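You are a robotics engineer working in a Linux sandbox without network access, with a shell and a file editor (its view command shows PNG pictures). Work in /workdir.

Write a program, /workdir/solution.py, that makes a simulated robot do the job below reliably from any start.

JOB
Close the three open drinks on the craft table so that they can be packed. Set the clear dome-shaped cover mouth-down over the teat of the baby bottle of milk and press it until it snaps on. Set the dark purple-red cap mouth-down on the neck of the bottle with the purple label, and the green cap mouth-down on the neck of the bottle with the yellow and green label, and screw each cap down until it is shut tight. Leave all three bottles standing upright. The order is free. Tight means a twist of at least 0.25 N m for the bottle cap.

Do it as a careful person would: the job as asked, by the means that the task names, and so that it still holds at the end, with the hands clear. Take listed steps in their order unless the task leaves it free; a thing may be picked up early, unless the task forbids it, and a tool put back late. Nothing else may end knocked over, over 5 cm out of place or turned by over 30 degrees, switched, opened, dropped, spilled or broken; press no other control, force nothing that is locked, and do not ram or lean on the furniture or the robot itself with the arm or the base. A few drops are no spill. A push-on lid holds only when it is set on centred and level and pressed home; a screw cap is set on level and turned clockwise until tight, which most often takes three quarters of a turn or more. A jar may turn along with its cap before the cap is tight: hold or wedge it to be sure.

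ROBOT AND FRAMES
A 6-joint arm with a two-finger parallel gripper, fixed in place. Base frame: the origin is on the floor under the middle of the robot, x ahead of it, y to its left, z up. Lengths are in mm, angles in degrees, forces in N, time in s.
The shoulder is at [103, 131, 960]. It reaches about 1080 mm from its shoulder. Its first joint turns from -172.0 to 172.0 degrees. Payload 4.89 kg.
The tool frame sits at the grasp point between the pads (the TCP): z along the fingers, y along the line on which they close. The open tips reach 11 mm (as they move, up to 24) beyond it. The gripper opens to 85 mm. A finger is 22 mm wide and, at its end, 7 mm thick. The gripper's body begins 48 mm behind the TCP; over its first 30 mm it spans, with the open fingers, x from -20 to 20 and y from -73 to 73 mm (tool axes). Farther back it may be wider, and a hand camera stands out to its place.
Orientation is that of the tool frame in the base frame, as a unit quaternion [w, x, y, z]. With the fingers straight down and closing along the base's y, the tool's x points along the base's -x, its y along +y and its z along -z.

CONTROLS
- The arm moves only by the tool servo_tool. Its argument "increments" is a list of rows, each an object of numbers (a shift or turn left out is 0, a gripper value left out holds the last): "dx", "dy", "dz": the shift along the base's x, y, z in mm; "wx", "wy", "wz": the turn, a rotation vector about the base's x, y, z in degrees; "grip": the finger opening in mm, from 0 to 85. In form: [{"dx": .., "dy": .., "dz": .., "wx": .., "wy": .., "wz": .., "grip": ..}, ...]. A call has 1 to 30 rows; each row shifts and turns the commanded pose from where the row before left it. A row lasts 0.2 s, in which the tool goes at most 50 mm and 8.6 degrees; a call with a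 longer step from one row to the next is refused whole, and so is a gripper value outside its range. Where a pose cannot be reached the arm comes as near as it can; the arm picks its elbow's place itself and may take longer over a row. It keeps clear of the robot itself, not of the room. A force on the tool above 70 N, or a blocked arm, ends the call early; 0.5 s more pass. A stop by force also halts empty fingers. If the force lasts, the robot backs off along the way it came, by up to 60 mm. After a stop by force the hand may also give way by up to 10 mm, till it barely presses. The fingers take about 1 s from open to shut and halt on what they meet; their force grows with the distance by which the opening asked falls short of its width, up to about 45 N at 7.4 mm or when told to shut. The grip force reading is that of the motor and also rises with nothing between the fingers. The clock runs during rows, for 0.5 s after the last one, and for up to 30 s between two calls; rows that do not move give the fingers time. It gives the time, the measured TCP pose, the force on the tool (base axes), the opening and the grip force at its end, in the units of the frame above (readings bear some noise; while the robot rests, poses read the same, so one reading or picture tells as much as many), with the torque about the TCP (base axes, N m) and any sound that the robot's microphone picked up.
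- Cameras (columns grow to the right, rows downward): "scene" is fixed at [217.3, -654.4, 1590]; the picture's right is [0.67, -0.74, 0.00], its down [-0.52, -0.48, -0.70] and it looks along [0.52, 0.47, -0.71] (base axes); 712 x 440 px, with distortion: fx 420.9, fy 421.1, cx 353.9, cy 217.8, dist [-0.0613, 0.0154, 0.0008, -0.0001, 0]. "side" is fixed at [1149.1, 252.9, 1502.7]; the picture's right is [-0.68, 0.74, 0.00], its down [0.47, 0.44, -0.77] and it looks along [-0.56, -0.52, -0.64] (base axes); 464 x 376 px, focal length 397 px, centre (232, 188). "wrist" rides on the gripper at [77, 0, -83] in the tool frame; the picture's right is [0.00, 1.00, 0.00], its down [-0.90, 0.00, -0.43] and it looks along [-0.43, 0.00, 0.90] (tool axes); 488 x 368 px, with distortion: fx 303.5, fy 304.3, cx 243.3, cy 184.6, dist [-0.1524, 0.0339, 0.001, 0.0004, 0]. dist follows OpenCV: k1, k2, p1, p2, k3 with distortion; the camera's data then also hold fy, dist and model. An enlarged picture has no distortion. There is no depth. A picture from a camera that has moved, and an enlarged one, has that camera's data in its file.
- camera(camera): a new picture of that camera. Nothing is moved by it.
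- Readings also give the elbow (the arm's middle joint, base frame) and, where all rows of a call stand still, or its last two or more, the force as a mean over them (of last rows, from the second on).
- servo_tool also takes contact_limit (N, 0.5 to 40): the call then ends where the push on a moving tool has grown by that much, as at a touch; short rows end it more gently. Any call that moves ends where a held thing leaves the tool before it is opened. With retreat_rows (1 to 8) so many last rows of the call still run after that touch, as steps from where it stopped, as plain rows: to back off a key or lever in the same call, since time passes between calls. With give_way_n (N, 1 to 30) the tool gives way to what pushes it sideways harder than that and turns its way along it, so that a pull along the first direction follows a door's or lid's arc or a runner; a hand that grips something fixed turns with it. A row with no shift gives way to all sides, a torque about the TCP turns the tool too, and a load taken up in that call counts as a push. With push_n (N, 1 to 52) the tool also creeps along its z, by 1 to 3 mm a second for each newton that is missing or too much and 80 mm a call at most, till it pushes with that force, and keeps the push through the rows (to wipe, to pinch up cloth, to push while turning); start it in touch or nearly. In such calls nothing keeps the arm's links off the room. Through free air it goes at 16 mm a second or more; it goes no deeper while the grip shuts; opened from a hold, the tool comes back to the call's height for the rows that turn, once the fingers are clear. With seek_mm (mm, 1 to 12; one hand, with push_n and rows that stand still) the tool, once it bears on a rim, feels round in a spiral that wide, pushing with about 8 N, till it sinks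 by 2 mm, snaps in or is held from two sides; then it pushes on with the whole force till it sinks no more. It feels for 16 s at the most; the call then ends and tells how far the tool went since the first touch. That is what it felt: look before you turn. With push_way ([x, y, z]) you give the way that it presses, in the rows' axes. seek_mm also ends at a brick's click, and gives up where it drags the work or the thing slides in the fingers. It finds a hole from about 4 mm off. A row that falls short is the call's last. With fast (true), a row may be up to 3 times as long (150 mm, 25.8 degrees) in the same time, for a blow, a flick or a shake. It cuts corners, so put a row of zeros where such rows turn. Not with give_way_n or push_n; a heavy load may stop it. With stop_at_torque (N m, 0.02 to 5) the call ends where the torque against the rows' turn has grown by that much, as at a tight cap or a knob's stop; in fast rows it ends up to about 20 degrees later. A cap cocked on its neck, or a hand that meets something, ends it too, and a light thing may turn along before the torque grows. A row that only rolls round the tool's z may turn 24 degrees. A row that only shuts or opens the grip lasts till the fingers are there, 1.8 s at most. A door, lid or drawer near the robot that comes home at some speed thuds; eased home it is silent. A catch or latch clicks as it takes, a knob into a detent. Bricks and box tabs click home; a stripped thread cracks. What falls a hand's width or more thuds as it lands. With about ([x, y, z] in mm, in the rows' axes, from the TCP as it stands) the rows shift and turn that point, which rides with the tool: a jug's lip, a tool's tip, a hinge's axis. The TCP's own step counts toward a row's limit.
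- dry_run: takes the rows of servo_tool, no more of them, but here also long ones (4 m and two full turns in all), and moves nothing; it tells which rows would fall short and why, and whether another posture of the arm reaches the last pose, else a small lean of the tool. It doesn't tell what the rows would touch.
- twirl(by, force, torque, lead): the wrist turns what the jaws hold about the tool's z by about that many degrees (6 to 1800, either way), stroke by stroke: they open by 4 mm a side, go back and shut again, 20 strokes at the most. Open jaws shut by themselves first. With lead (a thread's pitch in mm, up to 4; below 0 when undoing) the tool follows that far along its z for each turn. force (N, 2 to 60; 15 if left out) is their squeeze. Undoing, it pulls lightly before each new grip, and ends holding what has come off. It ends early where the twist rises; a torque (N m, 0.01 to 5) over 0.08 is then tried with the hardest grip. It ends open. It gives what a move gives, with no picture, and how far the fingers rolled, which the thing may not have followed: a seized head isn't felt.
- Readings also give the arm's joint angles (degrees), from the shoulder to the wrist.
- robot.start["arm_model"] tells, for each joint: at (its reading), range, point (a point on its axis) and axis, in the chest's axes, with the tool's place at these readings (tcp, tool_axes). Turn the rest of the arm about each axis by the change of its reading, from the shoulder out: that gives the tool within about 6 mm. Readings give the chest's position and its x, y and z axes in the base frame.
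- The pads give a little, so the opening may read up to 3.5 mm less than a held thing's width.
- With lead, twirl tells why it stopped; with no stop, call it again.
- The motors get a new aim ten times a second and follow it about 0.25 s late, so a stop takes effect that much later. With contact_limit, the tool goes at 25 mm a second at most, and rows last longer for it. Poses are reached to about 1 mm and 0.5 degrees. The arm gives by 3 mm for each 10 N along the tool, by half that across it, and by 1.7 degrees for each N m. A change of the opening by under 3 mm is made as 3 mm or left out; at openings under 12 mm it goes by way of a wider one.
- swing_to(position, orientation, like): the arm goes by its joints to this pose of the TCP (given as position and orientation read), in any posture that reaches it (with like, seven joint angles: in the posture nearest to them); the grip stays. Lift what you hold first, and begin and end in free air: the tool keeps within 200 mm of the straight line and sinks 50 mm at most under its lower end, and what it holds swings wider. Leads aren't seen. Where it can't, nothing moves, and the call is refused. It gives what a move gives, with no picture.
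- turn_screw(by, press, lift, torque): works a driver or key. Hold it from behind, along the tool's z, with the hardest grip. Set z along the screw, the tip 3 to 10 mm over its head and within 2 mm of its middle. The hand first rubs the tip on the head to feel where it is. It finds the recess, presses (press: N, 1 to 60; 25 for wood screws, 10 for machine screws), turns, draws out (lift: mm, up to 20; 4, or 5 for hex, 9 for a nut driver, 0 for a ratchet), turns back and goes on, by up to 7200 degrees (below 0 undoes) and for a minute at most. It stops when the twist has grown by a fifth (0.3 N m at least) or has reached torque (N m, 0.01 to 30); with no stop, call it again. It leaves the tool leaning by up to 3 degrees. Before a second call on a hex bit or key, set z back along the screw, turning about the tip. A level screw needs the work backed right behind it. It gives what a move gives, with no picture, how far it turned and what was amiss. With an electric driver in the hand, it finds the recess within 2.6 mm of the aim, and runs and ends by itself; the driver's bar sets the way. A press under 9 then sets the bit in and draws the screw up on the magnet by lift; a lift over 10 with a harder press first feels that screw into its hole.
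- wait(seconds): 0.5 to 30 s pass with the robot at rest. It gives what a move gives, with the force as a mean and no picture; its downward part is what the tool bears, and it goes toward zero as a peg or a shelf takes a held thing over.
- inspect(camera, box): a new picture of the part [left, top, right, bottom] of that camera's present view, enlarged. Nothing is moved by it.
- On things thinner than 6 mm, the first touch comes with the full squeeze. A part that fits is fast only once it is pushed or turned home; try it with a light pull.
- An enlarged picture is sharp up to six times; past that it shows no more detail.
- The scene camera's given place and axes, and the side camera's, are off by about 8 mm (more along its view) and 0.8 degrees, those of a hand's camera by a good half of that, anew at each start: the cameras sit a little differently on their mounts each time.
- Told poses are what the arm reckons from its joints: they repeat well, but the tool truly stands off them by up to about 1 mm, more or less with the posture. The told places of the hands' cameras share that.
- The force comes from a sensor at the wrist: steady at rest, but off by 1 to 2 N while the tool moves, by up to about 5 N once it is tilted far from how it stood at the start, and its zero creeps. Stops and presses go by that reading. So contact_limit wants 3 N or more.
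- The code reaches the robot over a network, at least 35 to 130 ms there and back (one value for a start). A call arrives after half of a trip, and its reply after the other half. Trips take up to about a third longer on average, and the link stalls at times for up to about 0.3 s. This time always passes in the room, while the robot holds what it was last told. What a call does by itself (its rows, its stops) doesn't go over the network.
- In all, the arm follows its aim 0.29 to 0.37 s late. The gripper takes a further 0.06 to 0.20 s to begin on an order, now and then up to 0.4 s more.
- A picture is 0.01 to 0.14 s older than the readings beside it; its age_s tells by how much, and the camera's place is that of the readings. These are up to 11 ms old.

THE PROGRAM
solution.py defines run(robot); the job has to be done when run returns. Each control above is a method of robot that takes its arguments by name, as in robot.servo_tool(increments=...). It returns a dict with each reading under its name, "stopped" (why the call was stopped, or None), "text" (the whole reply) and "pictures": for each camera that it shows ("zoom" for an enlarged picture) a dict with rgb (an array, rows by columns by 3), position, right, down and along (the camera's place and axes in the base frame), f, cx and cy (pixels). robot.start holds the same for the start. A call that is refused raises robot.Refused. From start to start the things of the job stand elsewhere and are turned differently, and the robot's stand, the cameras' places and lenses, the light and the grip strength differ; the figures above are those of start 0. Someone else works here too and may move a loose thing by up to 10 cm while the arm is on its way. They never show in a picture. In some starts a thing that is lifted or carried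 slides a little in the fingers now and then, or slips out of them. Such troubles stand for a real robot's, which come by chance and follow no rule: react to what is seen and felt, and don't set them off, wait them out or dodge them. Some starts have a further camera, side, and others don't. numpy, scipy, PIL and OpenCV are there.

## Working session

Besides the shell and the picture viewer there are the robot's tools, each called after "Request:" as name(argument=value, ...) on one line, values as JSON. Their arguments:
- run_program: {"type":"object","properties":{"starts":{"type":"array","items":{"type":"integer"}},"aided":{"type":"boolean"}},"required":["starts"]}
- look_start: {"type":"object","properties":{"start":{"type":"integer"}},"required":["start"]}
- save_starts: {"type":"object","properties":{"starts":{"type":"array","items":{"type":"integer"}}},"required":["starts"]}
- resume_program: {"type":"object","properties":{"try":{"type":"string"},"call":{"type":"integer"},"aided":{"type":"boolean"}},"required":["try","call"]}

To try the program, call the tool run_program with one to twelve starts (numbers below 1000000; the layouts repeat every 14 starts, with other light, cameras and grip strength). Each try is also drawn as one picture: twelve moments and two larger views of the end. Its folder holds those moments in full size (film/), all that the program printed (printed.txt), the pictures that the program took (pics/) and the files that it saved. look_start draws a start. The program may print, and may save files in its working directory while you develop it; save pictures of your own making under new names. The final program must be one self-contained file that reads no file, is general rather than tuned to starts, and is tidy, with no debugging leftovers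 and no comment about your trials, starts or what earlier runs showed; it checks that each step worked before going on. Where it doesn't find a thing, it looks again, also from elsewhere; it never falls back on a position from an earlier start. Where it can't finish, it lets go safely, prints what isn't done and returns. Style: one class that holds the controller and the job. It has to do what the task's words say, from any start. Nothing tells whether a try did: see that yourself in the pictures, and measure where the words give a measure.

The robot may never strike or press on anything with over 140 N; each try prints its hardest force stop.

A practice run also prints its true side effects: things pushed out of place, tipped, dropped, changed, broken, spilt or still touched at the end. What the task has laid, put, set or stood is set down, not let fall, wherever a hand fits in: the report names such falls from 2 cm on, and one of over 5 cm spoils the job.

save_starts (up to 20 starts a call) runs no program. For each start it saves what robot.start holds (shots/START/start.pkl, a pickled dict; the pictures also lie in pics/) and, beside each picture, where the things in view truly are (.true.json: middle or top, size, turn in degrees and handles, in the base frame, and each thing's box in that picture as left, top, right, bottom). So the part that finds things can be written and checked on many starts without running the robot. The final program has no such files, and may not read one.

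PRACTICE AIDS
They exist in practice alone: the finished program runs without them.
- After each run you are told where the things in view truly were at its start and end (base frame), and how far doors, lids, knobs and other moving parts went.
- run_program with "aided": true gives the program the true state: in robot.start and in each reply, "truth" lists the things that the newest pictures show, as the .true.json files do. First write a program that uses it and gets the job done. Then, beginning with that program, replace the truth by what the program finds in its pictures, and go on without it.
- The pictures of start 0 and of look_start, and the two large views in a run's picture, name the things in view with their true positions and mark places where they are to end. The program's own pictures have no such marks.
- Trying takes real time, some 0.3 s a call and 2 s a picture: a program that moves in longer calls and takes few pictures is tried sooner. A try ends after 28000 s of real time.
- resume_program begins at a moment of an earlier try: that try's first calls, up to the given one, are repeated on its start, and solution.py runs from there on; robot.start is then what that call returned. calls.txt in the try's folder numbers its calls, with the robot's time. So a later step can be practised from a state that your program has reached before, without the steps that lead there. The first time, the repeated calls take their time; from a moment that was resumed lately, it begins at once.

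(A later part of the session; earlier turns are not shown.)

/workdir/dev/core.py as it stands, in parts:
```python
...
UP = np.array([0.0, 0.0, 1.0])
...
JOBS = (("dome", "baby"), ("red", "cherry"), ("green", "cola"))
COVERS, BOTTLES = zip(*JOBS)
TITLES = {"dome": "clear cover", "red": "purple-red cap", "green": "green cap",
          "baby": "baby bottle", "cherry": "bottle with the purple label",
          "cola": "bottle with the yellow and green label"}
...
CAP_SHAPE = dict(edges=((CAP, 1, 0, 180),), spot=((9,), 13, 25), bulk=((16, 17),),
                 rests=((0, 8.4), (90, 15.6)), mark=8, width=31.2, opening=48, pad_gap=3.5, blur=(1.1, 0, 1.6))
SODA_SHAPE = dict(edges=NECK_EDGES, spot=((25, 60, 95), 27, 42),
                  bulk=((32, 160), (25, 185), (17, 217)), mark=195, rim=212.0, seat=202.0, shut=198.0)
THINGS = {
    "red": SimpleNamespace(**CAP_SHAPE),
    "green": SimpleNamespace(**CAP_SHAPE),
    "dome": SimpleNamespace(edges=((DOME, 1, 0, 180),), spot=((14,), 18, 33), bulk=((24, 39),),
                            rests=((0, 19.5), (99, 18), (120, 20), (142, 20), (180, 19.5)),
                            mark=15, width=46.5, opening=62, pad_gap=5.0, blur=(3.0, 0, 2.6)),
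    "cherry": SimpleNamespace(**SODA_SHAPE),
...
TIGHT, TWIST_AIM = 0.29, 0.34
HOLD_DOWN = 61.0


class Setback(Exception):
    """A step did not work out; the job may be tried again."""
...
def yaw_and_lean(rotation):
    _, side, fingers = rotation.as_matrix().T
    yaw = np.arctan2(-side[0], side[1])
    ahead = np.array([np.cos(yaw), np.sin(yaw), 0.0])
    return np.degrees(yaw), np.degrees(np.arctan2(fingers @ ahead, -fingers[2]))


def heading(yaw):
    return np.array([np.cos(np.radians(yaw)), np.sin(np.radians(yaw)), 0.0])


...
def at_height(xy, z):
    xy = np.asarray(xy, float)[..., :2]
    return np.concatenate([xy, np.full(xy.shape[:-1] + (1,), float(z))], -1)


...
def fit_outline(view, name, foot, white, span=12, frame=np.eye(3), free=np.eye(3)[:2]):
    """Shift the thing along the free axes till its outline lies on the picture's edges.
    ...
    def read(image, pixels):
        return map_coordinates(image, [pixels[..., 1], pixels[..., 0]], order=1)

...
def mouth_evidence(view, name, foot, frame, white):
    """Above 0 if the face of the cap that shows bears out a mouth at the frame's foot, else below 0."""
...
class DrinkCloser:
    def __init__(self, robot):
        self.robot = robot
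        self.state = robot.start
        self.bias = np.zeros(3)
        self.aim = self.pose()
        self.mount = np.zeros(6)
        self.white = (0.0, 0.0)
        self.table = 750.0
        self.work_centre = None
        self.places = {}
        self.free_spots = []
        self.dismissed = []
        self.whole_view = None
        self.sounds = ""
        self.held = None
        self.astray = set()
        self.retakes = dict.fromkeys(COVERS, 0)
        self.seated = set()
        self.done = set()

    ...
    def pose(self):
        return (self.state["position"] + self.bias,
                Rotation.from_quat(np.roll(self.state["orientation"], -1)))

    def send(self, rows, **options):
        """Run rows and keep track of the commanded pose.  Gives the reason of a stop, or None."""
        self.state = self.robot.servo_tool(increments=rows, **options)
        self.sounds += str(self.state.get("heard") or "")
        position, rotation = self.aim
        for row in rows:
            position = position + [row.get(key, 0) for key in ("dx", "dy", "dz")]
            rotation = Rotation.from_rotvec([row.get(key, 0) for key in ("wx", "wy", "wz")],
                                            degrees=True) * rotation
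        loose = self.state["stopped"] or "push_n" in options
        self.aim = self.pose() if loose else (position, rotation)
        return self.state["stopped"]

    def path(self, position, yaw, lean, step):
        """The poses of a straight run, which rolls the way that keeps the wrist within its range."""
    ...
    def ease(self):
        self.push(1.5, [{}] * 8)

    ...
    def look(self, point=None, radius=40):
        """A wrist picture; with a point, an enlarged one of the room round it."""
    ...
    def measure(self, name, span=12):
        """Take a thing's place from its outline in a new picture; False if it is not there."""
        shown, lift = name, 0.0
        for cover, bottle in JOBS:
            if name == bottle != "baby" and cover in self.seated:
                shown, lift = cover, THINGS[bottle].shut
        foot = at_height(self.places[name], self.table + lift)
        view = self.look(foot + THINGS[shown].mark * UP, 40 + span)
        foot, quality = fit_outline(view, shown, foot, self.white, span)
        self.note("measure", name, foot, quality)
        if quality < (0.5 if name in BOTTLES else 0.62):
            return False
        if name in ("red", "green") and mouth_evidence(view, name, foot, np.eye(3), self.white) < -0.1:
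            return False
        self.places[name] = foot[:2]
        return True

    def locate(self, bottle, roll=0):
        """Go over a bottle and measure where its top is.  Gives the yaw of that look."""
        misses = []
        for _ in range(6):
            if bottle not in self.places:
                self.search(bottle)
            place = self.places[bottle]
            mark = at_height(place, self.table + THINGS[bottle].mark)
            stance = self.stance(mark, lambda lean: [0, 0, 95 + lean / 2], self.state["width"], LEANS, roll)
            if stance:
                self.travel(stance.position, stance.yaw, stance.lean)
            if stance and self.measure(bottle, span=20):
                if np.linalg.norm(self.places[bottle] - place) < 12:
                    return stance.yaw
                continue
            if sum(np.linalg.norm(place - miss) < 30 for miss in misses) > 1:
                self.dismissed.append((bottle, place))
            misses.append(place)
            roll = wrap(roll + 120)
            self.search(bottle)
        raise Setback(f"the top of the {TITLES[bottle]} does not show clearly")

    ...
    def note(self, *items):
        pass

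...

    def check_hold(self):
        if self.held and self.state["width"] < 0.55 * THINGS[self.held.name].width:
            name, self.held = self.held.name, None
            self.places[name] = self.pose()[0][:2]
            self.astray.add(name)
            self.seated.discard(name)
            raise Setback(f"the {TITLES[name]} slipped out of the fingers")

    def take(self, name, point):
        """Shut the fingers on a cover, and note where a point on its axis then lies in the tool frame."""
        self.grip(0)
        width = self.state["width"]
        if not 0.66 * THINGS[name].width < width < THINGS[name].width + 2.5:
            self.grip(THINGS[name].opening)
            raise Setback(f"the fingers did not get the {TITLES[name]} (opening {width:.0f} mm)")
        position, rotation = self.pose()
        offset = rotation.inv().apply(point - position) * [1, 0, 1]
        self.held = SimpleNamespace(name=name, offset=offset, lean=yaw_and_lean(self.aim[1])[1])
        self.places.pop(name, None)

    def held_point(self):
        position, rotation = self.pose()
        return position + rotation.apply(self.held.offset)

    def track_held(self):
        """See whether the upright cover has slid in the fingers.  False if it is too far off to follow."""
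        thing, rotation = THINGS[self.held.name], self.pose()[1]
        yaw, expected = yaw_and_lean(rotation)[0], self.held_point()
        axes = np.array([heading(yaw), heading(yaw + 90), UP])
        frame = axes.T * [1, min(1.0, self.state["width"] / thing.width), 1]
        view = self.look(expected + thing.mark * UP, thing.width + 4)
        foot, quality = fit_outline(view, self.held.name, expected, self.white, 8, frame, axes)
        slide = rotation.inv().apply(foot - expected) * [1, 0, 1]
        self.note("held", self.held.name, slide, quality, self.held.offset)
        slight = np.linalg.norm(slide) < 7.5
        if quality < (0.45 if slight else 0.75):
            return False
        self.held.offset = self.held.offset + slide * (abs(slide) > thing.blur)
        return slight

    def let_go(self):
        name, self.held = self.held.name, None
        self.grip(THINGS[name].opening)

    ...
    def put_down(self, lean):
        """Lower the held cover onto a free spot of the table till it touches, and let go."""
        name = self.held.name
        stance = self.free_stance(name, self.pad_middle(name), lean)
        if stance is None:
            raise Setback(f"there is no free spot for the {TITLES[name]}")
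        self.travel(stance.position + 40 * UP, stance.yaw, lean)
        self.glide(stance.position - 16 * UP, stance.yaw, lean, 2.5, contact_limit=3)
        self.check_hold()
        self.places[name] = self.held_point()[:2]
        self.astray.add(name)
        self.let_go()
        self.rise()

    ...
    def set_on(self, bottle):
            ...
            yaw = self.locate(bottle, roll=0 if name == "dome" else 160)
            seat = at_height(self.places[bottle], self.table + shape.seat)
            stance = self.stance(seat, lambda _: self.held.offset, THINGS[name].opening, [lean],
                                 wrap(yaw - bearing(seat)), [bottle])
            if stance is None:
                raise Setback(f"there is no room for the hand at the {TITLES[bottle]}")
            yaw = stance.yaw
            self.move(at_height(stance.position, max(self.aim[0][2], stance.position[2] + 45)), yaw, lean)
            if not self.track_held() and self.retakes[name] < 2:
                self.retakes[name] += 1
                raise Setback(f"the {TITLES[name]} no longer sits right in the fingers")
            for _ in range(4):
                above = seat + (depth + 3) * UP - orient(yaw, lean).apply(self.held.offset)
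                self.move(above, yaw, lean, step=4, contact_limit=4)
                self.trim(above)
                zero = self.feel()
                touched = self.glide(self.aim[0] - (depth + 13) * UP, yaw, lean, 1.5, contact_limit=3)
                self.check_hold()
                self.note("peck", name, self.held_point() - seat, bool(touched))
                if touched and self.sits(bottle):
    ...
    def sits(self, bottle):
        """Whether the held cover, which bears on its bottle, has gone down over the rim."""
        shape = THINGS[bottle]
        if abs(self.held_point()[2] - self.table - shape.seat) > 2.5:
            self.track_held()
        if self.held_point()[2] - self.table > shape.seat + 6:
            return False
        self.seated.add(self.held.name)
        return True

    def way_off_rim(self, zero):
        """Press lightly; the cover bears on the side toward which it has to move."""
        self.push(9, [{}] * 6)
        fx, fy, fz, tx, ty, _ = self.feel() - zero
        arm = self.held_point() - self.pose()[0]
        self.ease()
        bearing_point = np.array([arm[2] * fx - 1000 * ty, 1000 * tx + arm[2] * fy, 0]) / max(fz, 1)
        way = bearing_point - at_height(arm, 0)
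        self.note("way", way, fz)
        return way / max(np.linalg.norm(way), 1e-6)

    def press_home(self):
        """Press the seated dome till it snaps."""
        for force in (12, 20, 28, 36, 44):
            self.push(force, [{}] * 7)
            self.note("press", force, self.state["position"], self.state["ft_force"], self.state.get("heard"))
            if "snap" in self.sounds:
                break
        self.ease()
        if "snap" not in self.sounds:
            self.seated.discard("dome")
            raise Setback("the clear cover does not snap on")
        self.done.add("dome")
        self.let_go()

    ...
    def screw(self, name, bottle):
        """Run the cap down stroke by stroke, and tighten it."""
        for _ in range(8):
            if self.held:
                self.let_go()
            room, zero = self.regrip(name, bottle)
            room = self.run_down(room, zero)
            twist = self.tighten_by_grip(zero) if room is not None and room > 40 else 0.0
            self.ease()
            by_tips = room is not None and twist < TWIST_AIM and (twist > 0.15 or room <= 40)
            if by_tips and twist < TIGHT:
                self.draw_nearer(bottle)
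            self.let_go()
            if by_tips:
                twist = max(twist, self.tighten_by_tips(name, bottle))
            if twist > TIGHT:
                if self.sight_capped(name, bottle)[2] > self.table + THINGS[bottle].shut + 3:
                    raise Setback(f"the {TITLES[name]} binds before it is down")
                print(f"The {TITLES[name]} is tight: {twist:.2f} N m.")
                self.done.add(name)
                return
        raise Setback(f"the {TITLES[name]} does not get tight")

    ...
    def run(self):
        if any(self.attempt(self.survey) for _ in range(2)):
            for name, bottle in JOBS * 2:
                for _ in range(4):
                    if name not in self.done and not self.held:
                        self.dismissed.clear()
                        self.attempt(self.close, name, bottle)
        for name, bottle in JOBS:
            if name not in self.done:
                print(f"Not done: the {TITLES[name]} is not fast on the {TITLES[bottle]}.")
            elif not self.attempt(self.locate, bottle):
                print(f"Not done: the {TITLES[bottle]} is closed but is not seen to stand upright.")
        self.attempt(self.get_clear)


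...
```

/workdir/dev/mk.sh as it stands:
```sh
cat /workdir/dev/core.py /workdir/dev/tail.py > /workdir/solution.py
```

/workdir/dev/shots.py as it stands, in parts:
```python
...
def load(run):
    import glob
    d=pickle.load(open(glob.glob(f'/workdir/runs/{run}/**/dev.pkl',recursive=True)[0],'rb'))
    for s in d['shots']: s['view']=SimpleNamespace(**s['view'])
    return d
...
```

View /workdir/dev/v.png

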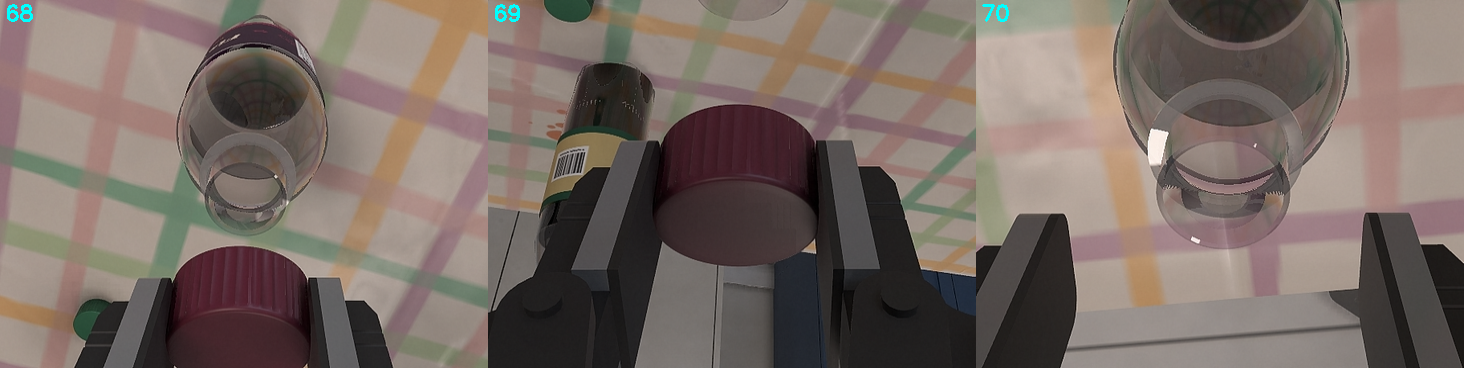

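```bash
cd /workdir && python - <<'E'
p='dev/core.py'; s=open(p).read()
def rep(a,b):
    global s
    assert s.count(a)==1,(s.count(a),a)
    s=s.replace(a,b)
def between(a,b,new):
    global s
    i=s.index(a); j=s.index(b,i); s=s[:i]+new+s[j:]
rep('''COVERS, BOTTLES = zip(*JOBS)
''','''COVERS, BOTTLES = zip(*JOBS)
CAP_OF = {bottle: cap for cap, bottle in JOBS[1:]}
''')
rep("pad_gap=3.5, blur=(1.1, 0, 1.6))","pad_gap=3.5,\n                 sure=0.7, blur=(1.1, 0, 1.6))")
rep("pad_gap=5.0, blur=(3.0, 0, 2.6))","pad_gap=5.0, sure=0.45, blur=(3.0, 0, 2.6))")
rep('''        self.sounds = ""
        self.held = None
''','''        self.held = None
''')
rep('''        self.sounds += str(self.state.get("heard") or "")
''','''        if self.held and self.held.name == "dome" and "snap" in str(self.state.get("heard")):
            self.seated.add("dome")
            self.done.add("dome")
''')
between('''        shown, lift = name, 0.0
''','''    def locate(self''','''        foot, cap = at_height(self.places[name], self.table), CAP_OF.get(name)
        view = self.look(foot + THINGS[name].mark * UP, 40 + span)
        if cap in self.seated:
            cap_foot, quality = fit_outline(view, cap, foot + THINGS[name].shut * UP, self.white, span)
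            self.note("measure", name, cap_foot, quality)
            if quality > 0.5:
                self.places[name] = cap_foot[:2]
                return True
        foot, quality = fit_outline(view, name, foot, self.white, span)
        self.note("measure", name, foot, quality)
        if quality < (0.75 if cap in self.seated else 0.5 if name in BOTTLES else 0.62):
            return False
        if name in CAP_OF.values() and mouth_evidence(view, name, foot, np.eye(3), self.white) < -0.1:
            return False
        if cap in self.seated:
            self.lose(cap, foot)
        self.places[name] = foot[:2]
        return True

''')
between('''    def check_hold(self):''','''    def take(self''','''    def lose(self, name, point):
        """Note that a cover lies somewhere near a point, in a posture that is not known."""
        self.places[name] = point[:2]
        self.astray.add(name)
        self.seated.discard(name)
        self.done.discard(name)

    def check_hold(self):
        if self.held and self.state["width"] < 0.55 * THINGS[self.held.name].width:
            name, self.held = self.held.name, None
            self.lose(name, self.pose()[0])
            raise Setback(f"the {TITLES[name]} slipped out of the fingers")

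''')
between('''    def track_held(self):''','''    def let_go(self''','''    def track_held(self):
        """See how the upright cover has slid in the fingers; give the grasp up if it is too far off."""
        name, rotation = self.held.name, self.pose()[1]
        thing, yaw, expected = THINGS[name], yaw_and_lean(rotation)[0], self.held_point()
        axes = np.array([heading(yaw), heading(yaw + 90), UP])
        frame = axes.T * [1, min(1.0, self.state["width"] / thing.width), 1]
        view = self.look(expected + thing.mark * UP, thing.width + 4)
        foot, quality = fit_outline(view, name, expected, self.white, 8, frame, axes)
        slide = rotation.inv().apply(foot - expected) * [1, 0, 1]
        self.note("held", name, slide, quality, self.held.offset)
        slight = np.linalg.norm(slide) < 7.5
        seen = quality > (thing.sure if slight else 0.75)
        if seen:
            self.held.offset = self.held.offset + slide * (abs(slide) > thing.blur)
        if not (seen and slight) and self.retakes[name] < MAX_RETAKES:
            self.retakes[name] += 1
            raise Setback(f"the {TITLES[name]} no longer sits right in the fingers")

''')
rep('''        self.places[name] = self.held_point()[:2]
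        self.astray.add(name)
        self.let_go()
''','''        self.lose(name, self.held_point())
        self.let_go()
''')
rep('''            if not self.track_held() and self.retakes[name] < 2:
                self.retakes[name] += 1
                raise Setback(f"the {TITLES[name]} no longer sits right in the fingers")
''','''            self.track_held()
''')
between('''        shape = THINGS[bottle]
        if abs(self.held_point()[2]''','''    def way_off_rim''','''        seat = self.table + THINGS[bottle].seat
        if bottle in CAP_OF or abs(self.held_point()[2] - seat) > 4:
            self.track_held()
        return self.held_point()[2] < seat + 6

''')
rep('''            if "snap" in self.sounds:
                break
        self.ease()
        if "snap" not in self.sounds:
            self.seated.discard("dome")
            raise Setback("the clear cover does not snap on")
        self.done.add("dome")
''','''            if "dome" in self.done:
                break
        self.ease()
        if "dome" not in self.done:
            raise Setback("the clear cover does not snap on")
''')
rep('''            self.sounds = ""
''','')
rep('''        """Run the cap down stroke by stroke, and tighten it."""
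''','''        """Run the cap down stroke by stroke, and tighten it."""
        self.seated.add(name)
''')
rep("HOLD_DOWN = 61.0\n","HOLD_DOWN = 61.0\nMAX_RETAKES = 3\n")
rep('''            for name, bottle in JOBS * 2:
                for _ in range(4):
''','''            for name, bottle in JOBS * 4:
                for _ in range(5):
''')
open(p,'w').write(s)
E
grep -n "sounds" dev/core.py dev/tail.py; cat runs/03[0-6]_*/log.txt | grep " regrip " | awk '{print $NF}' | sort | uniq -c | tr '\n' ';'
cat > dev/bare.py <<'E'
import sys,glob,re,pickle,numpy as np
sys.path.insert(0,'/workdir/dev')
from core import *
from multiprocessing import Pool
def one(d):
    P=pickle.load(open(d+'/dev.pkl','rb')); out=[]
    for m in re.finditer(r'#(\d+)\] measure (cherry|cola) \[(.*?), (.*?), (.*?)\] (\S+)',open(d+'/log.txt').read()):
        if float(m[6])<.7: continue
        v=SimpleNamespace(**P['shots'][int(m[1])]['view']); foot=np.array([float(m[3]),float(m[4]),P['table']])
        if float(m[5])>900: out.append(('bare-on-capped',fit_outline(v,m[2],foot,P['white'],20)[1]))
        else: out.append(('cap-on-bare',fit_outline(v,CAP_OF[m[2]],foot+198*UP,P['white'],20)[1]))
    return out
r=sum(Pool(4).map(one,glob.glob('/workdir/runs/03[02]_*')),[])
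for k in ('bare-on-capped','cap-on-bare'):
    q=np.array([x for n,x in r if n==k]); print(k,len(q),np.percentile(q,[50,90,99,100]).round(2))
E
python dev/bare.py
```

```text
      1 0.32;      3 0.91;      1 0.92;      3 0.97;      2 0.98;     10 0.99;    618 1.0;bare-on-capped 64 [0.34 0.4  0.41 0.42]
cap-on-bare 183 [0.28 0.36 0.4  0.43]
```

```bash
cd /workdir && sh dev/mk.sh
```

```text
(no output)
```

Request:
run_program(starts=[143,134,144,147,153,131,126,133,155,156,157,158])

```text
start 143: the program ran to its end; ended at 708 s after 418 calls; force stops 0; side effects: none; picture: runs/037_start143/film.png
truly, at the start (base frame, mm): teat ring middle [709.0, -232.0, 898.0], turned -161.0 degrees; cherry soda bottle middle [668.0, -150.0, 856.0], turned -48.0 degrees; cola bottle middle [719.0, -432.0, 856.0], turned -45.0 degrees
truly, at the end (base frame, mm): teat ring middle [709.0, -232.0, 898.0], turned -161.0 degrees; cherry soda bottle middle [667.0, -148.0, 856.0], turned -84.0 degrees; cola bottle middle [718.0, -432.0, 856.0], turned -71.0 degrees; bottle cap middle [718.0, -432.0, 956.0], turned 65.0 degrees; teat cover middle [709.0, -232.0, 916.0], turned 13.0 degrees; bottle cap middle [667.0, -148.0, 957.0], turned 30.0 degrees; baby bottle middle [709.0, -232.0, 817.0], turned -161.0 degrees; flip-spout lid middle [830.0, -757.0, 971.0], turned -23.0 degrees; frosted water bottle middle [828.0, -768.0, 861.0], turned -23.0 degrees
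truly, parts that move: flip spout turns from 0 (shut) to 108 (open) degrees: 108 at the start, 108 to 108 on the way, 108 at the end; speckled pencil box lid turns from 0 (shut) to 115 (open) degrees: -0 at the start, -0 to -0 on the way, -0 at the end
The purple-red cap is tight: 0.35 N m.
Setback: the green cap slipped out of the fingers.
The green cap is tight: 0.35 N m.
RESULT ['dome', 'green', 'red'] 707.7

start 134: the program ran to its end; ended at 568 s after 373 calls; force stops 0; side effects: none; picture: runs/037_start134/film.png
truly, at the start (base frame, mm): teat ring middle [828.0, -287.0, 898.0], turned -52.0 degrees; cherry soda bottle middle [777.0, -409.0, 856.0], turned 81.0 degrees; cola bottle middle [609.0, -433.0, 856.0], turned 47.0 degrees; bottle cap middle [481.0, -410.0, 758.0], turned -45.0 degrees
truly, at the end (base frame, mm): teat ring middle [828.0, -287.0, 898.0], turned -52.0 degrees; cherry soda bottle middle [779.0, -409.0, 856.0], turned 7.0 degrees; cola bottle middle [610.0, -432.0, 856.0], turned -13.0 degrees; bottle cap middle [610.0, -432.0, 956.0], turned -14.0 degrees; bottle cap middle [779.0, -409.0, 957.0], turned -18.0 degrees; teat cover middle [828.0, -287.0, 916.0], turned -52.0 degrees; baby bottle middle [828.0, -287.0, 817.0], turned -52.0 degrees
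truly, parts that move: flip spout turns from 0 (shut) to 108 (open) degrees: 108 at the start, 108 to 108 on the way, 108 at the end
The purple-red cap is tight: 0.34 N m.
The green cap is tight: 0.34 N m.
RESULT ['dome', 'green', 'red'] 567.8

start 144: the program ran to its end; ended at 765 s after 499 calls; force stops 0; side effects: none; picture: runs/037_start144/film.png
truly, at the start (base frame, mm): teat ring middle [812.0, -8.0, 898.0], turned 161.0 degrees; cherry soda bottle middle [658.0, -278.0, 856.0], turned 10.0 degrees; cola bottle middle [636.0, -494.0, 856.0], turned -96.0 degrees; bottle cap middle [410.0, -410.0, 758.0], turned -45.0 degrees; bottle cap middle [552.0, -268.0, 758.0], turned -45.0 degrees
truly, at the end (base frame, mm): teat ring middle [812.0, -8.0, 898.0], turned 161.0 degrees; cherry soda bottle middle [656.0, -278.0, 856.0], turned -91.0 degrees; cola bottle middle [639.0, -495.0, 856.0], turned -172.0 degrees; bottle cap middle [639.0, -495.0, 956.0], turned -11.0 degrees; bottle cap middle [656.0, -278.0, 957.0], turned 170.0 degrees; flip-spout lid middle [795.0, -793.0, 971.0], turned -23.0 degrees; flip spout middle [791.0, -824.0, 1002.0], turned to 108.0 degrees (shut 0.0, open 108.0); frosted water bottle middle [793.0, -804.0, 861.0], turned -23.0 degrees; yarn bundle middle [723.0, -839.0, 766.0], turned -65.0 degrees
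truly, parts that move: flip spout turns from 0 (shut) to 108 (open) degrees: 108 at the start, 108 to 108 on the way, 108 at the end; sunglasses right arm turns from 0 (shut) to 76 (open) degrees: -0 at the start, -0 to -0 on the way, -0 at the end; speckled pencil box lid turns from 0 (shut) to 115 (open) degrees: -0 at the start, -0 to -0 on the way, -0 at the end
Setback: the purple-red cap no longer sits right in the fingers.
The purple-red cap is tight: 0.34 N m.
The green cap is tight: 0.30 N m.
RESULT ['dome', 'green', 'red'] 765.0

start 147: the program ran to its end; ended at 558 s after 371 calls; force stops 0; side effects: none; picture: runs/037_start147/film.png
truly, at the start (base frame, mm): teat ring middle [926.0, -142.0, 898.0], turned 18.0 degrees; cherry soda bottle middle [687.0, -288.0, 856.0], turned -136.0 degrees; cola bottle middle [449.0, -506.0, 856.0], turned 46.0 degrees; bottle cap middle [481.0, -410.0, 758.0], turned -45.0 degrees; bottle cap middle [622.0, -268.0, 758.0], turned -45.0 degrees
truly, at the end (base frame, mm): teat ring middle [926.0, -142.0, 898.0], turned 18.0 degrees; cherry soda bottle middle [690.0, -288.0, 856.0], turned 165.0 degrees; cola bottle middle [447.0, -507.0, 856.0], turned 12.0 degrees; bottle cap middle [447.0, -507.0, 956.0], turned 7.0 degrees; bottle cap middle [690.0, -288.0, 957.0], turned -2.0 degrees
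truly, parts that move: sunglasses right arm turns from 0 (shut) to 76 (open) degrees: -0 at the start, -0 to -0 on the way, -0 at the end
The purple-red cap is tight: 0.38 N m.
The green cap is tight: 0.35 N m.
RESULT ['dome', 'green', 'red'] 558.2

start 153: the program ran to its end; ended at 471 s after 303 calls; force stops 0; side effects: none; picture: runs/037_start153/film.png
truly, at the start (base frame, mm): teat ring middle [718.0, -134.0, 898.0], turned 143.0 degrees; cherry soda bottle middle [691.0, -374.0, 856.0], turned -72.0 degrees; cola bottle middle [456.0, -628.0, 856.0], turned -73.0 degrees; bottle cap middle [481.0, -339.0, 758.0], turned -45.0 degrees; bottle cap middle [622.0, -198.0, 758.0], turned -45.0 degrees; baby bottle middle [718.0, -134.0, 817.0], turned 143.0 degrees
truly, at the end (base frame, mm): teat ring middle [719.0, -134.0, 898.0], turned 143.0 degrees; cherry soda bottle middle [688.0, -373.0, 856.0], turned -115.0 degrees; cola bottle middle [455.0, -626.0, 856.0], turned -81.0 degrees; bottle cap middle [455.0, -626.0, 956.0], turned 12.0 degrees; bottle cap middle [688.0, -373.0, 957.0], turned 12.0 degrees; speckled pencil box lid middle [721.0, -793.0, 773.0], turned to -0.0 degrees (shut 0.0, open 115.0); speckled pencil box middle [723.0, -793.0, 761.0], turned -83.0 degrees; flip-spout lid middle [865.0, -722.0, 971.0], turned -23.0 degrees; flip spout middle [862.0, -753.0, 1002.0], turned to 108.0 degrees (shut 0.0, open 108.0)
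truly, parts that move: flip spout turns from 0 (shut) to 108 (open) degrees: 108 at the start, 108 to 108 on the way, 108 at the end; speckled pencil box lid turns from 0 (shut) to 115 (open) degrees: -0 at the start, -0 to -0 on the way, -0 at the end
The purple-red cap is tight: 0.35 N m.
The green cap is tight: 0.36 N m.
RESULT ['dome', 'green', 'red'] 470.5

start 131: the program ran to its end; ended at 590 s after 372 calls; force stops 0; side effects: none; picture: runs/037_start131/film.png
truly, at the start (base frame, mm): teat ring middle [759.0, -14.0, 898.0], turned -174.0 degrees; cherry soda bottle middle [697.0, -144.0, 856.0], turned -4.0 degrees; cola bottle middle [806.0, -418.0, 856.0], turned -62.0 degrees
truly, at the end (base frame, mm): teat ring middle [761.0, -14.0, 898.0], turned -175.0 degrees; cherry soda bottle middle [695.0, -144.0, 856.0], turned -30.0 degrees; cola bottle middle [806.0, -418.0, 856.0], turned -78.0 degrees; bottle cap middle [806.0, -418.0, 956.0], turned -33.0 degrees; bottle cap middle [695.0, -144.0, 957.0], turned 71.0 degrees; flip-spout lid middle [901.0, -757.0, 971.0], turned -23.0 degrees; flip spout middle [897.0, -788.0, 1002.0], turned to 108.0 degrees (shut 0.0, open 108.0); teat cover middle [761.0, -14.0, 916.0], turned -35.0 degrees; frosted water bottle middle [899.0, -768.0, 861.0], turned -23.0 degrees
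truly, parts that move: flip spout turns from 0 (shut) to 108 (open) degrees: 108 at the start, 108 to 108 on the way, 108 at the end
The purple-red cap is tight: 0.34 N m.
The green cap is tight: 0.32 N m.
RESULT ['dome', 'green', 'red'] 589.6

start 126: the program ran to its end; ended at 1566 s after 1016 calls; force stops 0; side effects: soda/cap on the floor; picture: runs/037_start126/film.png
truly, at the start (base frame, mm): teat ring middle [955.0, -64.0, 898.0], turned -115.0 degrees; cherry soda bottle middle [856.0, -280.0, 856.0], turned 19.0 degrees; cola bottle middle [693.0, -490.0, 856.0], turned 36.0 degrees; bottle cap middle [658.0, -304.0, 758.0], turned -45.0 degrees
truly, at the end (base frame, mm): teat ring middle [957.0, -65.0, 898.0], turned -115.0 degrees; cherry soda bottle middle [856.0, -280.0, 856.0], turned 19.0 degrees; cola bottle middle [694.0, -491.0, 856.0], turned -4.0 degrees; bottle cap middle [694.0, -491.0, 956.0], turned 9.0 degrees; frosted water bottle middle [899.0, -839.0, 861.0], turned -23.0 degrees
truly, parts that move: sunglasses right arm turns from 0 (shut) to 76 (open) degrees: -0 at the start, -0 to -0 on the way, -0 at the end
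Setback: the purple-red cap is not to be found.
Setback: the purple-red cap is not to be found.
Setback: the purple-red cap is not to be found.
Setback: the purple-red cap is not to be found.
Setback: the purple-red cap is not to be found.
Setback: the purple-red cap is not to be found.
Setback: the purple-red cap is not to be found.
Setback: the purple-red cap is not to be found.
Not done: the purple-red cap is not fast on the bottle with the purple label.
RESULT ['dome', 'green'] 1566.3

start 133: the program ran to its end; ended at 578 s after 405 calls; force stops 0; side effects: none; picture: runs/037_start133/film.png
truly, at the start (base frame, mm): teat ring middle [926.0, -142.0, 898.0], turned 18.0 degrees; cherry soda bottle middle [687.0, -288.0, 856.0], turned -136.0 degrees; cola bottle middle [449.0, -506.0, 856.0], turned 46.0 degrees; teat cover middle [764.0, -127.0, 769.0], turned -45.0 degrees; bottle cap middle [622.0, -268.0, 758.0], turned -45.0 degrees
truly, at the end (base frame, mm): teat ring middle [926.0, -142.0, 898.0], turned 18.0 degrees; cherry soda bottle middle [687.0, -289.0, 856.0], turned 160.0 degrees; cola bottle middle [449.0, -506.0, 856.0], turned 47.0 degrees; bottle cap middle [449.0, -506.0, 956.0], turned 45.0 degrees; bottle cap middle [687.0, -289.0, 957.0], turned -8.0 degrees
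truly, parts that move: sunglasses right arm turns from 0 (shut) to 76 (open) degrees: -0 at the start, -0 to -0 on the way, -0 at the end
The purple-red cap is tight: 0.37 N m.
The green cap is tight: 0.34 N m.
RESULT ['dome', 'green', 'red'] 578.4

start 155: the program ran to its end; ended at 612 s after 386 calls; force stops 0; side effects: none; picture: runs/037_start155/film.png
truly, at the start (base frame, mm): teat ring middle [816.0, -34.0, 898.0], turned -170.0 degrees; cherry soda bottle middle [517.0, -378.0, 856.0], turned -128.0 degrees; cola bottle middle [668.0, -334.0, 856.0], turned -146.0 degrees; bottle cap middle [587.0, -304.0, 758.0], turned -45.0 degrees; bottle cap middle [446.0, -445.0, 758.0], turned -45.0 degrees; teat cover middle [728.0, -162.0, 769.0], turned -45.0 degrees
truly, at the end (base frame, mm): teat ring middle [816.0, -34.0, 898.0], turned -170.0 degrees; cherry soda bottle middle [515.0, -376.0, 856.0], turned 168.0 degrees; cola bottle middle [669.0, -333.0, 856.0], turned 167.0 degrees; bottle cap middle [669.0, -333.0, 956.0], turned 44.0 degrees; bottle cap middle [515.0, -376.0, 957.0], turned 94.0 degrees; teat cover middle [816.0, -34.0, 916.0], turned -35.0 degrees; baby bottle middle [816.0, -34.0, 817.0], turned -170.0 degrees
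truly, parts that move: sunglasses right arm turns from 0 (shut) to 76 (open) degrees: -0 at the start, -0 to -0 on the way, -0 at the end
The purple-red cap is tight: 0.32 N m.
The green cap is tight: 0.35 N m.
RESULT ['dome', 'green', 'red'] 611.8

start 156: the program ran to its end; ended at 576 s after 382 calls; force stops 0; side effects: none; picture: runs/037_start156/film.png
truly, at the start (base frame, mm): teat ring middle [836.0, -236.0, 898.0], turned -66.0 degrees; cherry soda bottle middle [605.0, -423.0, 856.0], turned 134.0 degrees; cola bottle middle [375.0, -420.0, 856.0], turned -139.0 degrees; bottle cap middle [622.0, -268.0, 758.0], turned -45.0 degrees
truly, at the end (base frame, mm): teat ring middle [836.0, -236.0, 898.0], turned -66.0 degrees; cherry soda bottle middle [604.0, -425.0, 856.0], turned 69.0 degrees; cola bottle middle [376.0, -422.0, 856.0], turned -161.0 degrees; bottle cap middle [376.0, -422.0, 956.0], turned -2.0 degrees; bottle cap middle [604.0, -425.0, 957.0], turned -25.0 degrees
The purple-red cap is tight: 0.36 N m.
The green cap is tight: 0.39 N m.
RESULT ['dome', 'green', 'red'] 576.3

start 157: the program ran to its end; ended at 564 s after 375 calls; force stops 0; side effects: none; picture: runs/037_start157/film.png
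truly, at the start (base frame, mm): teat ring middle [709.0, -232.0, 898.0], turned -161.0 degrees; cherry soda bottle middle [668.0, -150.0, 856.0], turned -48.0 degrees; cola bottle middle [719.0, -432.0, 856.0], turned -45.0 degrees; baby bottle middle [709.0, -232.0, 817.0], turned -161.0 degrees; teat cover middle [728.0, -92.0, 769.0], turned -45.0 degrees; bottle cap middle [587.0, -233.0, 758.0], turned -45.0 degrees
truly, at the end (base frame, mm): teat ring middle [709.0, -233.0, 898.0], turned -161.0 degrees; cherry soda bottle middle [666.0, -150.0, 856.0], turned -109.0 degrees; cola bottle middle [719.0, -432.0, 856.0], turned -70.0 degrees; bottle cap middle [719.0, -432.0, 956.0], turned 33.0 degrees; teat cover middle [709.0, -233.0, 916.0], turned 13.0 degrees; bottle cap middle [666.0, -150.0, 957.0], turned 5.0 degrees; baby bottle middle [709.0, -233.0, 817.0], turned -161.0 degrees; frosted water bottle middle [828.0, -768.0, 861.0], turned -23.0 degrees
truly, parts that move: flip spout turns from 0 (shut) to 108 (open) degrees: 108 at the start, 108 to 108 on the way, 108 at the end; speckled pencil box lid turns from 0 (shut) to 115 (open) degrees: -0 at the start, -0 to -0 on the way, -0 at the end
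The purple-red cap is tight: 0.36 N m.
The green cap is tight: 0.36 N m.
RESULT ['dome', 'green', 'red'] 564.3

start 158: the program ran to its end; ended at 860 s after 540 calls; force stops 0; side effects: none; picture: runs/037_start158/film.png
truly, at the start (base frame, mm): teat ring middle [812.0, -8.0, 898.0], turned 161.0 degrees; cherry soda bottle middle [658.0, -278.0, 856.0], turned 10.0 degrees; cola bottle middle [636.0, -494.0, 856.0], turned -96.0 degrees; teat cover middle [693.0, -127.0, 769.0], turned -45.0 degrees; bottle cap middle [552.0, -268.0, 758.0], turned -45.0 degrees; baby bottle middle [812.0, -8.0, 817.0], turned 161.0 degrees
truly, at the end (base frame, mm): teat ring middle [812.0, -9.0, 898.0], turned 161.0 degrees; cherry soda bottle middle [655.0, -278.0, 856.0], turned -55.0 degrees; cola bottle middle [637.0, -493.0, 856.0], turned -113.0 degrees; bottle cap middle [637.0, -493.0, 956.0], turned 42.0 degrees; bottle cap middle [655.0, -278.0, 957.0], turned -165.0 degrees; flip-spout lid middle [795.0, -793.0, 971.0], turned -23.0 degrees; flip spout middle [791.0, -824.0, 1002.0], turned to 108.0 degrees (shut 0.0, open 108.0); frosted water bottle middle [793.0, -804.0, 861.0], turned -23.0 degrees; yarn bundle middle [723.0, -839.0, 766.0], turned -65.0 degrees
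truly, parts that move: flip spout turns from 0 (shut) to 108 (open) degrees: 108 at the start, 108 to 108 on the way, 108 at the end; sunglasses right arm turns from 0 (shut) to 76 (open) degrees: -0 at the start, -0 to -0 on the way, -0 at the end; speckled pencil box lid turns from 0 (shut) to 115 (open) degrees: -0 at the start, -0 to -0 on the way, -0 at the end
Setback: the purple-red cap no longer sits right in the fingers.
The purple-red cap is tight: 0.36 N m.
Setback: the green cap slipped out of the fingers.
The green cap is tight: 0.35 N m.
RESULT ['dome', 'green', 'red'] 860.0
```

```bash
cd /workdir && grep -v " turn \| regrip\| top " runs/037_start126/log.txt | cut -c1-200 | grep -A26 "EVENT snap"; grep -h "EVENT.*left the tool" runs/03*/log.txt | wc -l; grep "held" runs/037_start1{44,58}/log.txt | cut -c1-150
```

```text
[167 c94 #31] EVENT snap None [952.4, -62.7, 928.2] 40.0
[167 c94 #31] press 12 [952.4, -62.7, 928.2] [-1.4, 0.5, 11.7] snap
[179 c102 #32] measure cherry [856.34, -279.89, 749.76] 0.96
[180 c104 #33] measure cherry [856.29, -279.87, 749.76] 0.96
[183 c106 #34] measure cola [693.73, -490.68, 749.76] 1.0
[183 c106 #34] stance red {'position': [656.94, -303.92, 776.94], 'yaw': -38.52, 'lean': 0, 'gap': 52.8, 'merit': 14.0}
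[186 c108 #35] measure red [658.19, -304.28, 749.76] 0.91
[197 c112 #36] measure red [658.25, -304.33, 749.76] 1.0
[202 c115 #37] measure red [658.48, -304.06, 749.76] 1.0
[205 c117 #37] take red 31.1 35.1 [0.28, -0.0, 28.64] 0.0
[206 c118 #37] EVENT None stopped in row 6: the held thing left the tool; the commande [658.1, -303.2, 912.3] 0.0
Setback: the purple-red cap slipped out of the fingers.
[214 c123 #38] measure cherry [856.48, -279.75, 749.76] 0.96
[226 c129 #41] find red [658.38, -303.74] 0.8
[230 c131 #42] measure cherry [856.13, -279.75, 749.76] 0.96
[233 c133 #43] measure cola [693.94, -490.75, 749.76] 0.95
[251 c142 #47] posture red [657.38, -303.74, 758.16] [0.0, 0.0, 1.0] 0.76 4
[251 c142 #47] stance red {'position': [657.38, -303.74, 776.94], 'yaw': -38.49, 'lean': 0, 'gap': 52.8, 'merit': 14.0}
[256 c144 #48] measure red [656.85, -303.6, 749.76] 0.92
[269 c149 #49] measure red [656.94, -303.58, 749.76] 1.0
[274 c152 #50] measure red [656.83, -303.12, 749.76] 0.99
[278 c155 #50] take red 31.7 34.5 [-0.47, -0.0, 26.94] 0.0
[281 c156 #50] EVENT thud stopped in row 12: the held thing left the tool; the command [656.2, -302.1, 1014.8] 0.0
Setback: the purple-red cap slipped out of the fingers.
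[282 c157 #50] EVENT thud, thud None [656.2, -302.1, 1014.7] 48.4
[286 c160 #51] measure cherry [856.45, -279.75, 749.76] 0.96
[299 c166 #54] find red [416.48, -542.64] 0.0
24
runs/037_start144/log.txt:[148 c84 #31] held dome [1.42, 0.0, 3.03] 0.51 [0.05, 0.0, 27.21]
runs/037_start144/log.txt:[206 c119 #39] held red [0.41, 0.0, -8.05] 0.67 [0.06, -0.0, 27.71]
runs/037_start144/log.txt:[318 c170 #54] held red [0.79, 0.0, -1.19] 1.0 [-0.28, 0.0, 28.41]
runs/037_start144/log.txt:[333 c181 #55] held red [1.08, 0.0, -1.01] 1.0 [-0.28, 0.0, 28.41]
runs/037_start144/log.txt:[512 c310 #68] held green [0.59, 0.0, -1.1] 1.0 [-0.7, 0.0, 27.11]
runs/037_start144/log.txt:[526 c321 #69] held green [1.34, 0.0, -1.85] 1.0 [-0.7, 0.0, 27.11]
runs/037_start158/log.txt:[148 c83 #31] held dome [1.02, 0.0, -0.49] 0.71 [-0.41, 0.0, 25.64]
runs/037_start158/log.txt:[216 c123 #39] held red [-1.09, 0.0, -10.69] 0.54 [0.17, 0.0, 26.54]
runs/037_start158/log.txt:[334 c177 #54] held red [-0.04, -0.0, 0.19] 1.0 [0.35, -0.0, 27.04]
runs/037_start158/log.txt:[345 c184 #55] held red [0.11, -0.0, -0.1] 1.0 [0.35, -0.0, 27.04]
runs/037_start158/log.txt:[525 c310 #67] EVENT None stopped in row 7: the held thing left the tool; the commande [410.9, -409.1, 929.2] 0.0
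runs/037_start158/log.txt:[601 c348 #81] held green [0.22, 0.0, -0.07] 1.0 [-0.01, 0.0, 26.64]
runs/037_start158/log.txt:[616 c359 #82] held green [0.52, -0.0, -1.01] 1.0 [-0.01, 0.0, 26.64]
runs/037_start158/log.txt:[625 c366 #83] held green [0.59, -0.0, -1.02] 1.0 [-0.01, 0.0, 26.64]
runs/037_start158/log.txt:[639 c378 #84] held green [0.78, -0.0, -0.8] 1.0 [-0.01, 0.0, 26.64]
runs/037_start158/log.txt:[648 c385 #85] held green [0.79, -0.0, -0.84] 1.0 [-0.01, 0.0, 26.64]
runs/037_start158/log.txt:[658 c394 #86] held green [0.76, -0.0, -0.43] 1.0 [-0.01, 0.0, 26.64]
runs/037_start158/log.txt:[667 c401 #87] held green [0.86, -0.0, -0.39] 1.0 [-0.01, 0.0, 26.64]
runs/037_start158/log.txt:[678 c411 #88] held green [0.48, -0.0, -0.66] 1.0 [-0.01, 0.0, 26.64]
runs/037_start158/log.txt:[687 c418 #89] held green [0.46, -0.0, -0.72] 1.0 [-0.01, 0.0, 26.64]
runs/037_start158/log.txt:[693 c424 #91] held green [0.17, 0.0, -0.29] 1.0 [-0.01, 0.0, 26.64]
runs/037_start158/log.txt:[709 c435 #92] held green [0.84, 0.0, -1.01] 1.0 [-0.01, 0.0, 26.64]
```

View /workdir/runs/037_start126/film.png

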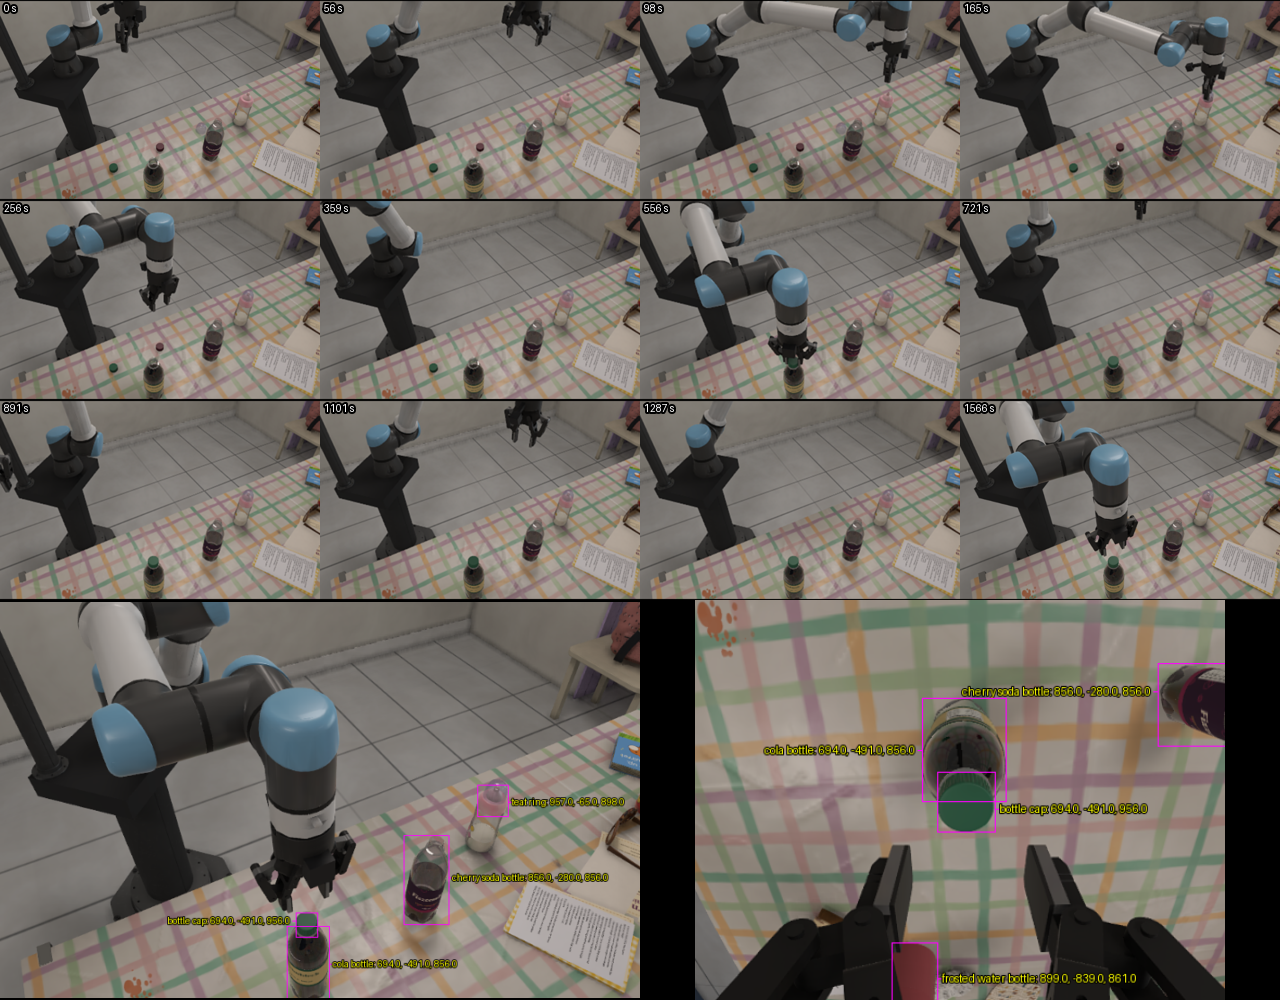

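```bash
cd /workdir && grep -A42 "take green" runs/037_start158/log.txt | tail -n +14 | grep -v " turn " | cut -c1-150 | head -48; grep "measure cola\|survey" runs/037_start158/log.txt | cut -c1-150;  for d in runs/03[0-7]_*; do n=$(grep -c " way " $d/log.txt); [ $n -gt 0 ] && echo -n "${d:5}:$n "; done
```

```text
[601 c348 #81] held green [0.22, 0.0, -0.07] 1.0 [-0.01, 0.0, 26.64]
[616 c358 #81] peck green [-0.13, -1.05, 9.8] True
[616 c359 #82] held green [0.52, -0.0, -1.01] 1.0 [-0.01, 0.0, 26.64]
[625 c365 #82] way [-11.1, 10.32, 0.0] 8.94
[625 c366 #83] held green [0.59, -0.0, -1.02] 1.0 [-0.01, 0.0, 26.64]
[639 c377 #83] peck green [-0.43, -0.36, 9.7] True
[639 c378 #84] held green [0.78, -0.0, -0.8] 1.0 [-0.01, 0.0, 26.64]
[648 c384 #84] way [-5.21, -18.29, 0.0] 8.26
[648 c385 #85] held green [0.79, -0.0, -0.84] 1.0 [-0.01, 0.0, 26.64]
[658 c393 #85] peck green [0.06, -0.41, 10.0] True
[658 c394 #86] held green [0.76, -0.0, -0.43] 1.0 [-0.01, 0.0, 26.64]
[667 c400 #86] way [-3.3, 7.26, 0.0] 9.18
[667 c401 #87] held green [0.86, -0.0, -0.39] 1.0 [-0.01, 0.0, 26.64]
[678 c410 #87] peck green [-0.29, -0.31, 9.9] True
[678 c411 #88] held green [0.48, -0.0, -0.66] 1.0 [-0.01, 0.0, 26.64]
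[687 c417 #88] way [-13.38, 12.87, 0.0] 8.38
[687 c418 #89] held green [0.46, -0.0, -0.72] 1.0 [-0.01, 0.0, 26.64]
[691 c422 #90] measure cola [636.81, -494.87, 750.36] 0.82
[693 c424 #91] held green [0.17, 0.0, -0.29] 1.0 [-0.01, 0.0, 26.64]
[709 c434 #91] peck green [-0.3, 0.99, -0.7] True
[709 c435 #92] held green [0.84, 0.0, -1.01] 1.0 [-0.01, 0.0, 26.64]
[716 c441 #93] regrip [636.29, -493.85, 952.66] 1.0
[719 c443 #94] regrip [636.36, -493.79, 952.53] 0.99
[732 c454 #94] take green 31.5 30.4 [0.51, -0.0, 27.37] 0.0
[768 c472 #95] regrip [636.56, -493.87, 949.83] 1.0
[770 c474 #96] regrip [636.68, -493.9, 949.58] 1.0
[780 c482 #96] take green 31.3 30.9 [-0.13, 0.0, 27.21] 0.0
[806 c500 #97] regrip [637.45, -493.24, 949.37] 1.0
[823 c512 #97] top [-0.46, -0.23, -0.36]
[845 c531 #98] regrip [637.47, -493.25, 949.1] 1.0
The green cap is tight: 0.35 N m.
[853 c535 #99] measure baby [811.98, -9.15, 750.36] 0.69
[858 c538 #100] measure cherry [656.05, -278.42, 948.36] 0.97
[860 c540 #101] measure cola [637.15, -493.82, 948.36] 1.0
[79 c47 #22] survey [0.4, -0.58, 0.0] [625.82, -266.85] [3.54, 5.28, 1.54, 0.43, -0.05, -0.27] 750.36 [0.07, -0.08] {'baby': [810.0, -11.0], 'cherry':
[183 c106 #34] measure cola [636.41, -494.39, 750.36] 0.87
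[491 c289 #62] measure cola [636.52, -494.52, 750.36] 0.86
[496 c293 #64] measure cola [636.34, -494.47, 750.36] 0.87
[532 c315 #68] measure cola [636.57, -494.5, 750.36] 0.84
[549 c323 #72] measure cola [636.46, -494.4, 750.36] 0.87
[600 c346 #80] measure cola [636.28, -494.63, 750.36] 0.79
[691 c422 #90] measure cola [636.81, -494.87, 750.36] 0.82
[860 c540 #101] measure cola [637.15, -493.82, 948.36] 1.0
030_start104:1 030_start105:1 030_start108:1 032_start113:1 032_start114:1 032_start117:1 032_start118:1 032_start120:1 032_start121:1 032_start123:1 033_start125:1 033_start126:1 033_start131:1 035_start127:2 035_start128:1 035_start130:1 035_start135:1 036_start145:1 036_start146:1 036_start153:1 037_start133:2 037_start156:2 037_start158:4 
```

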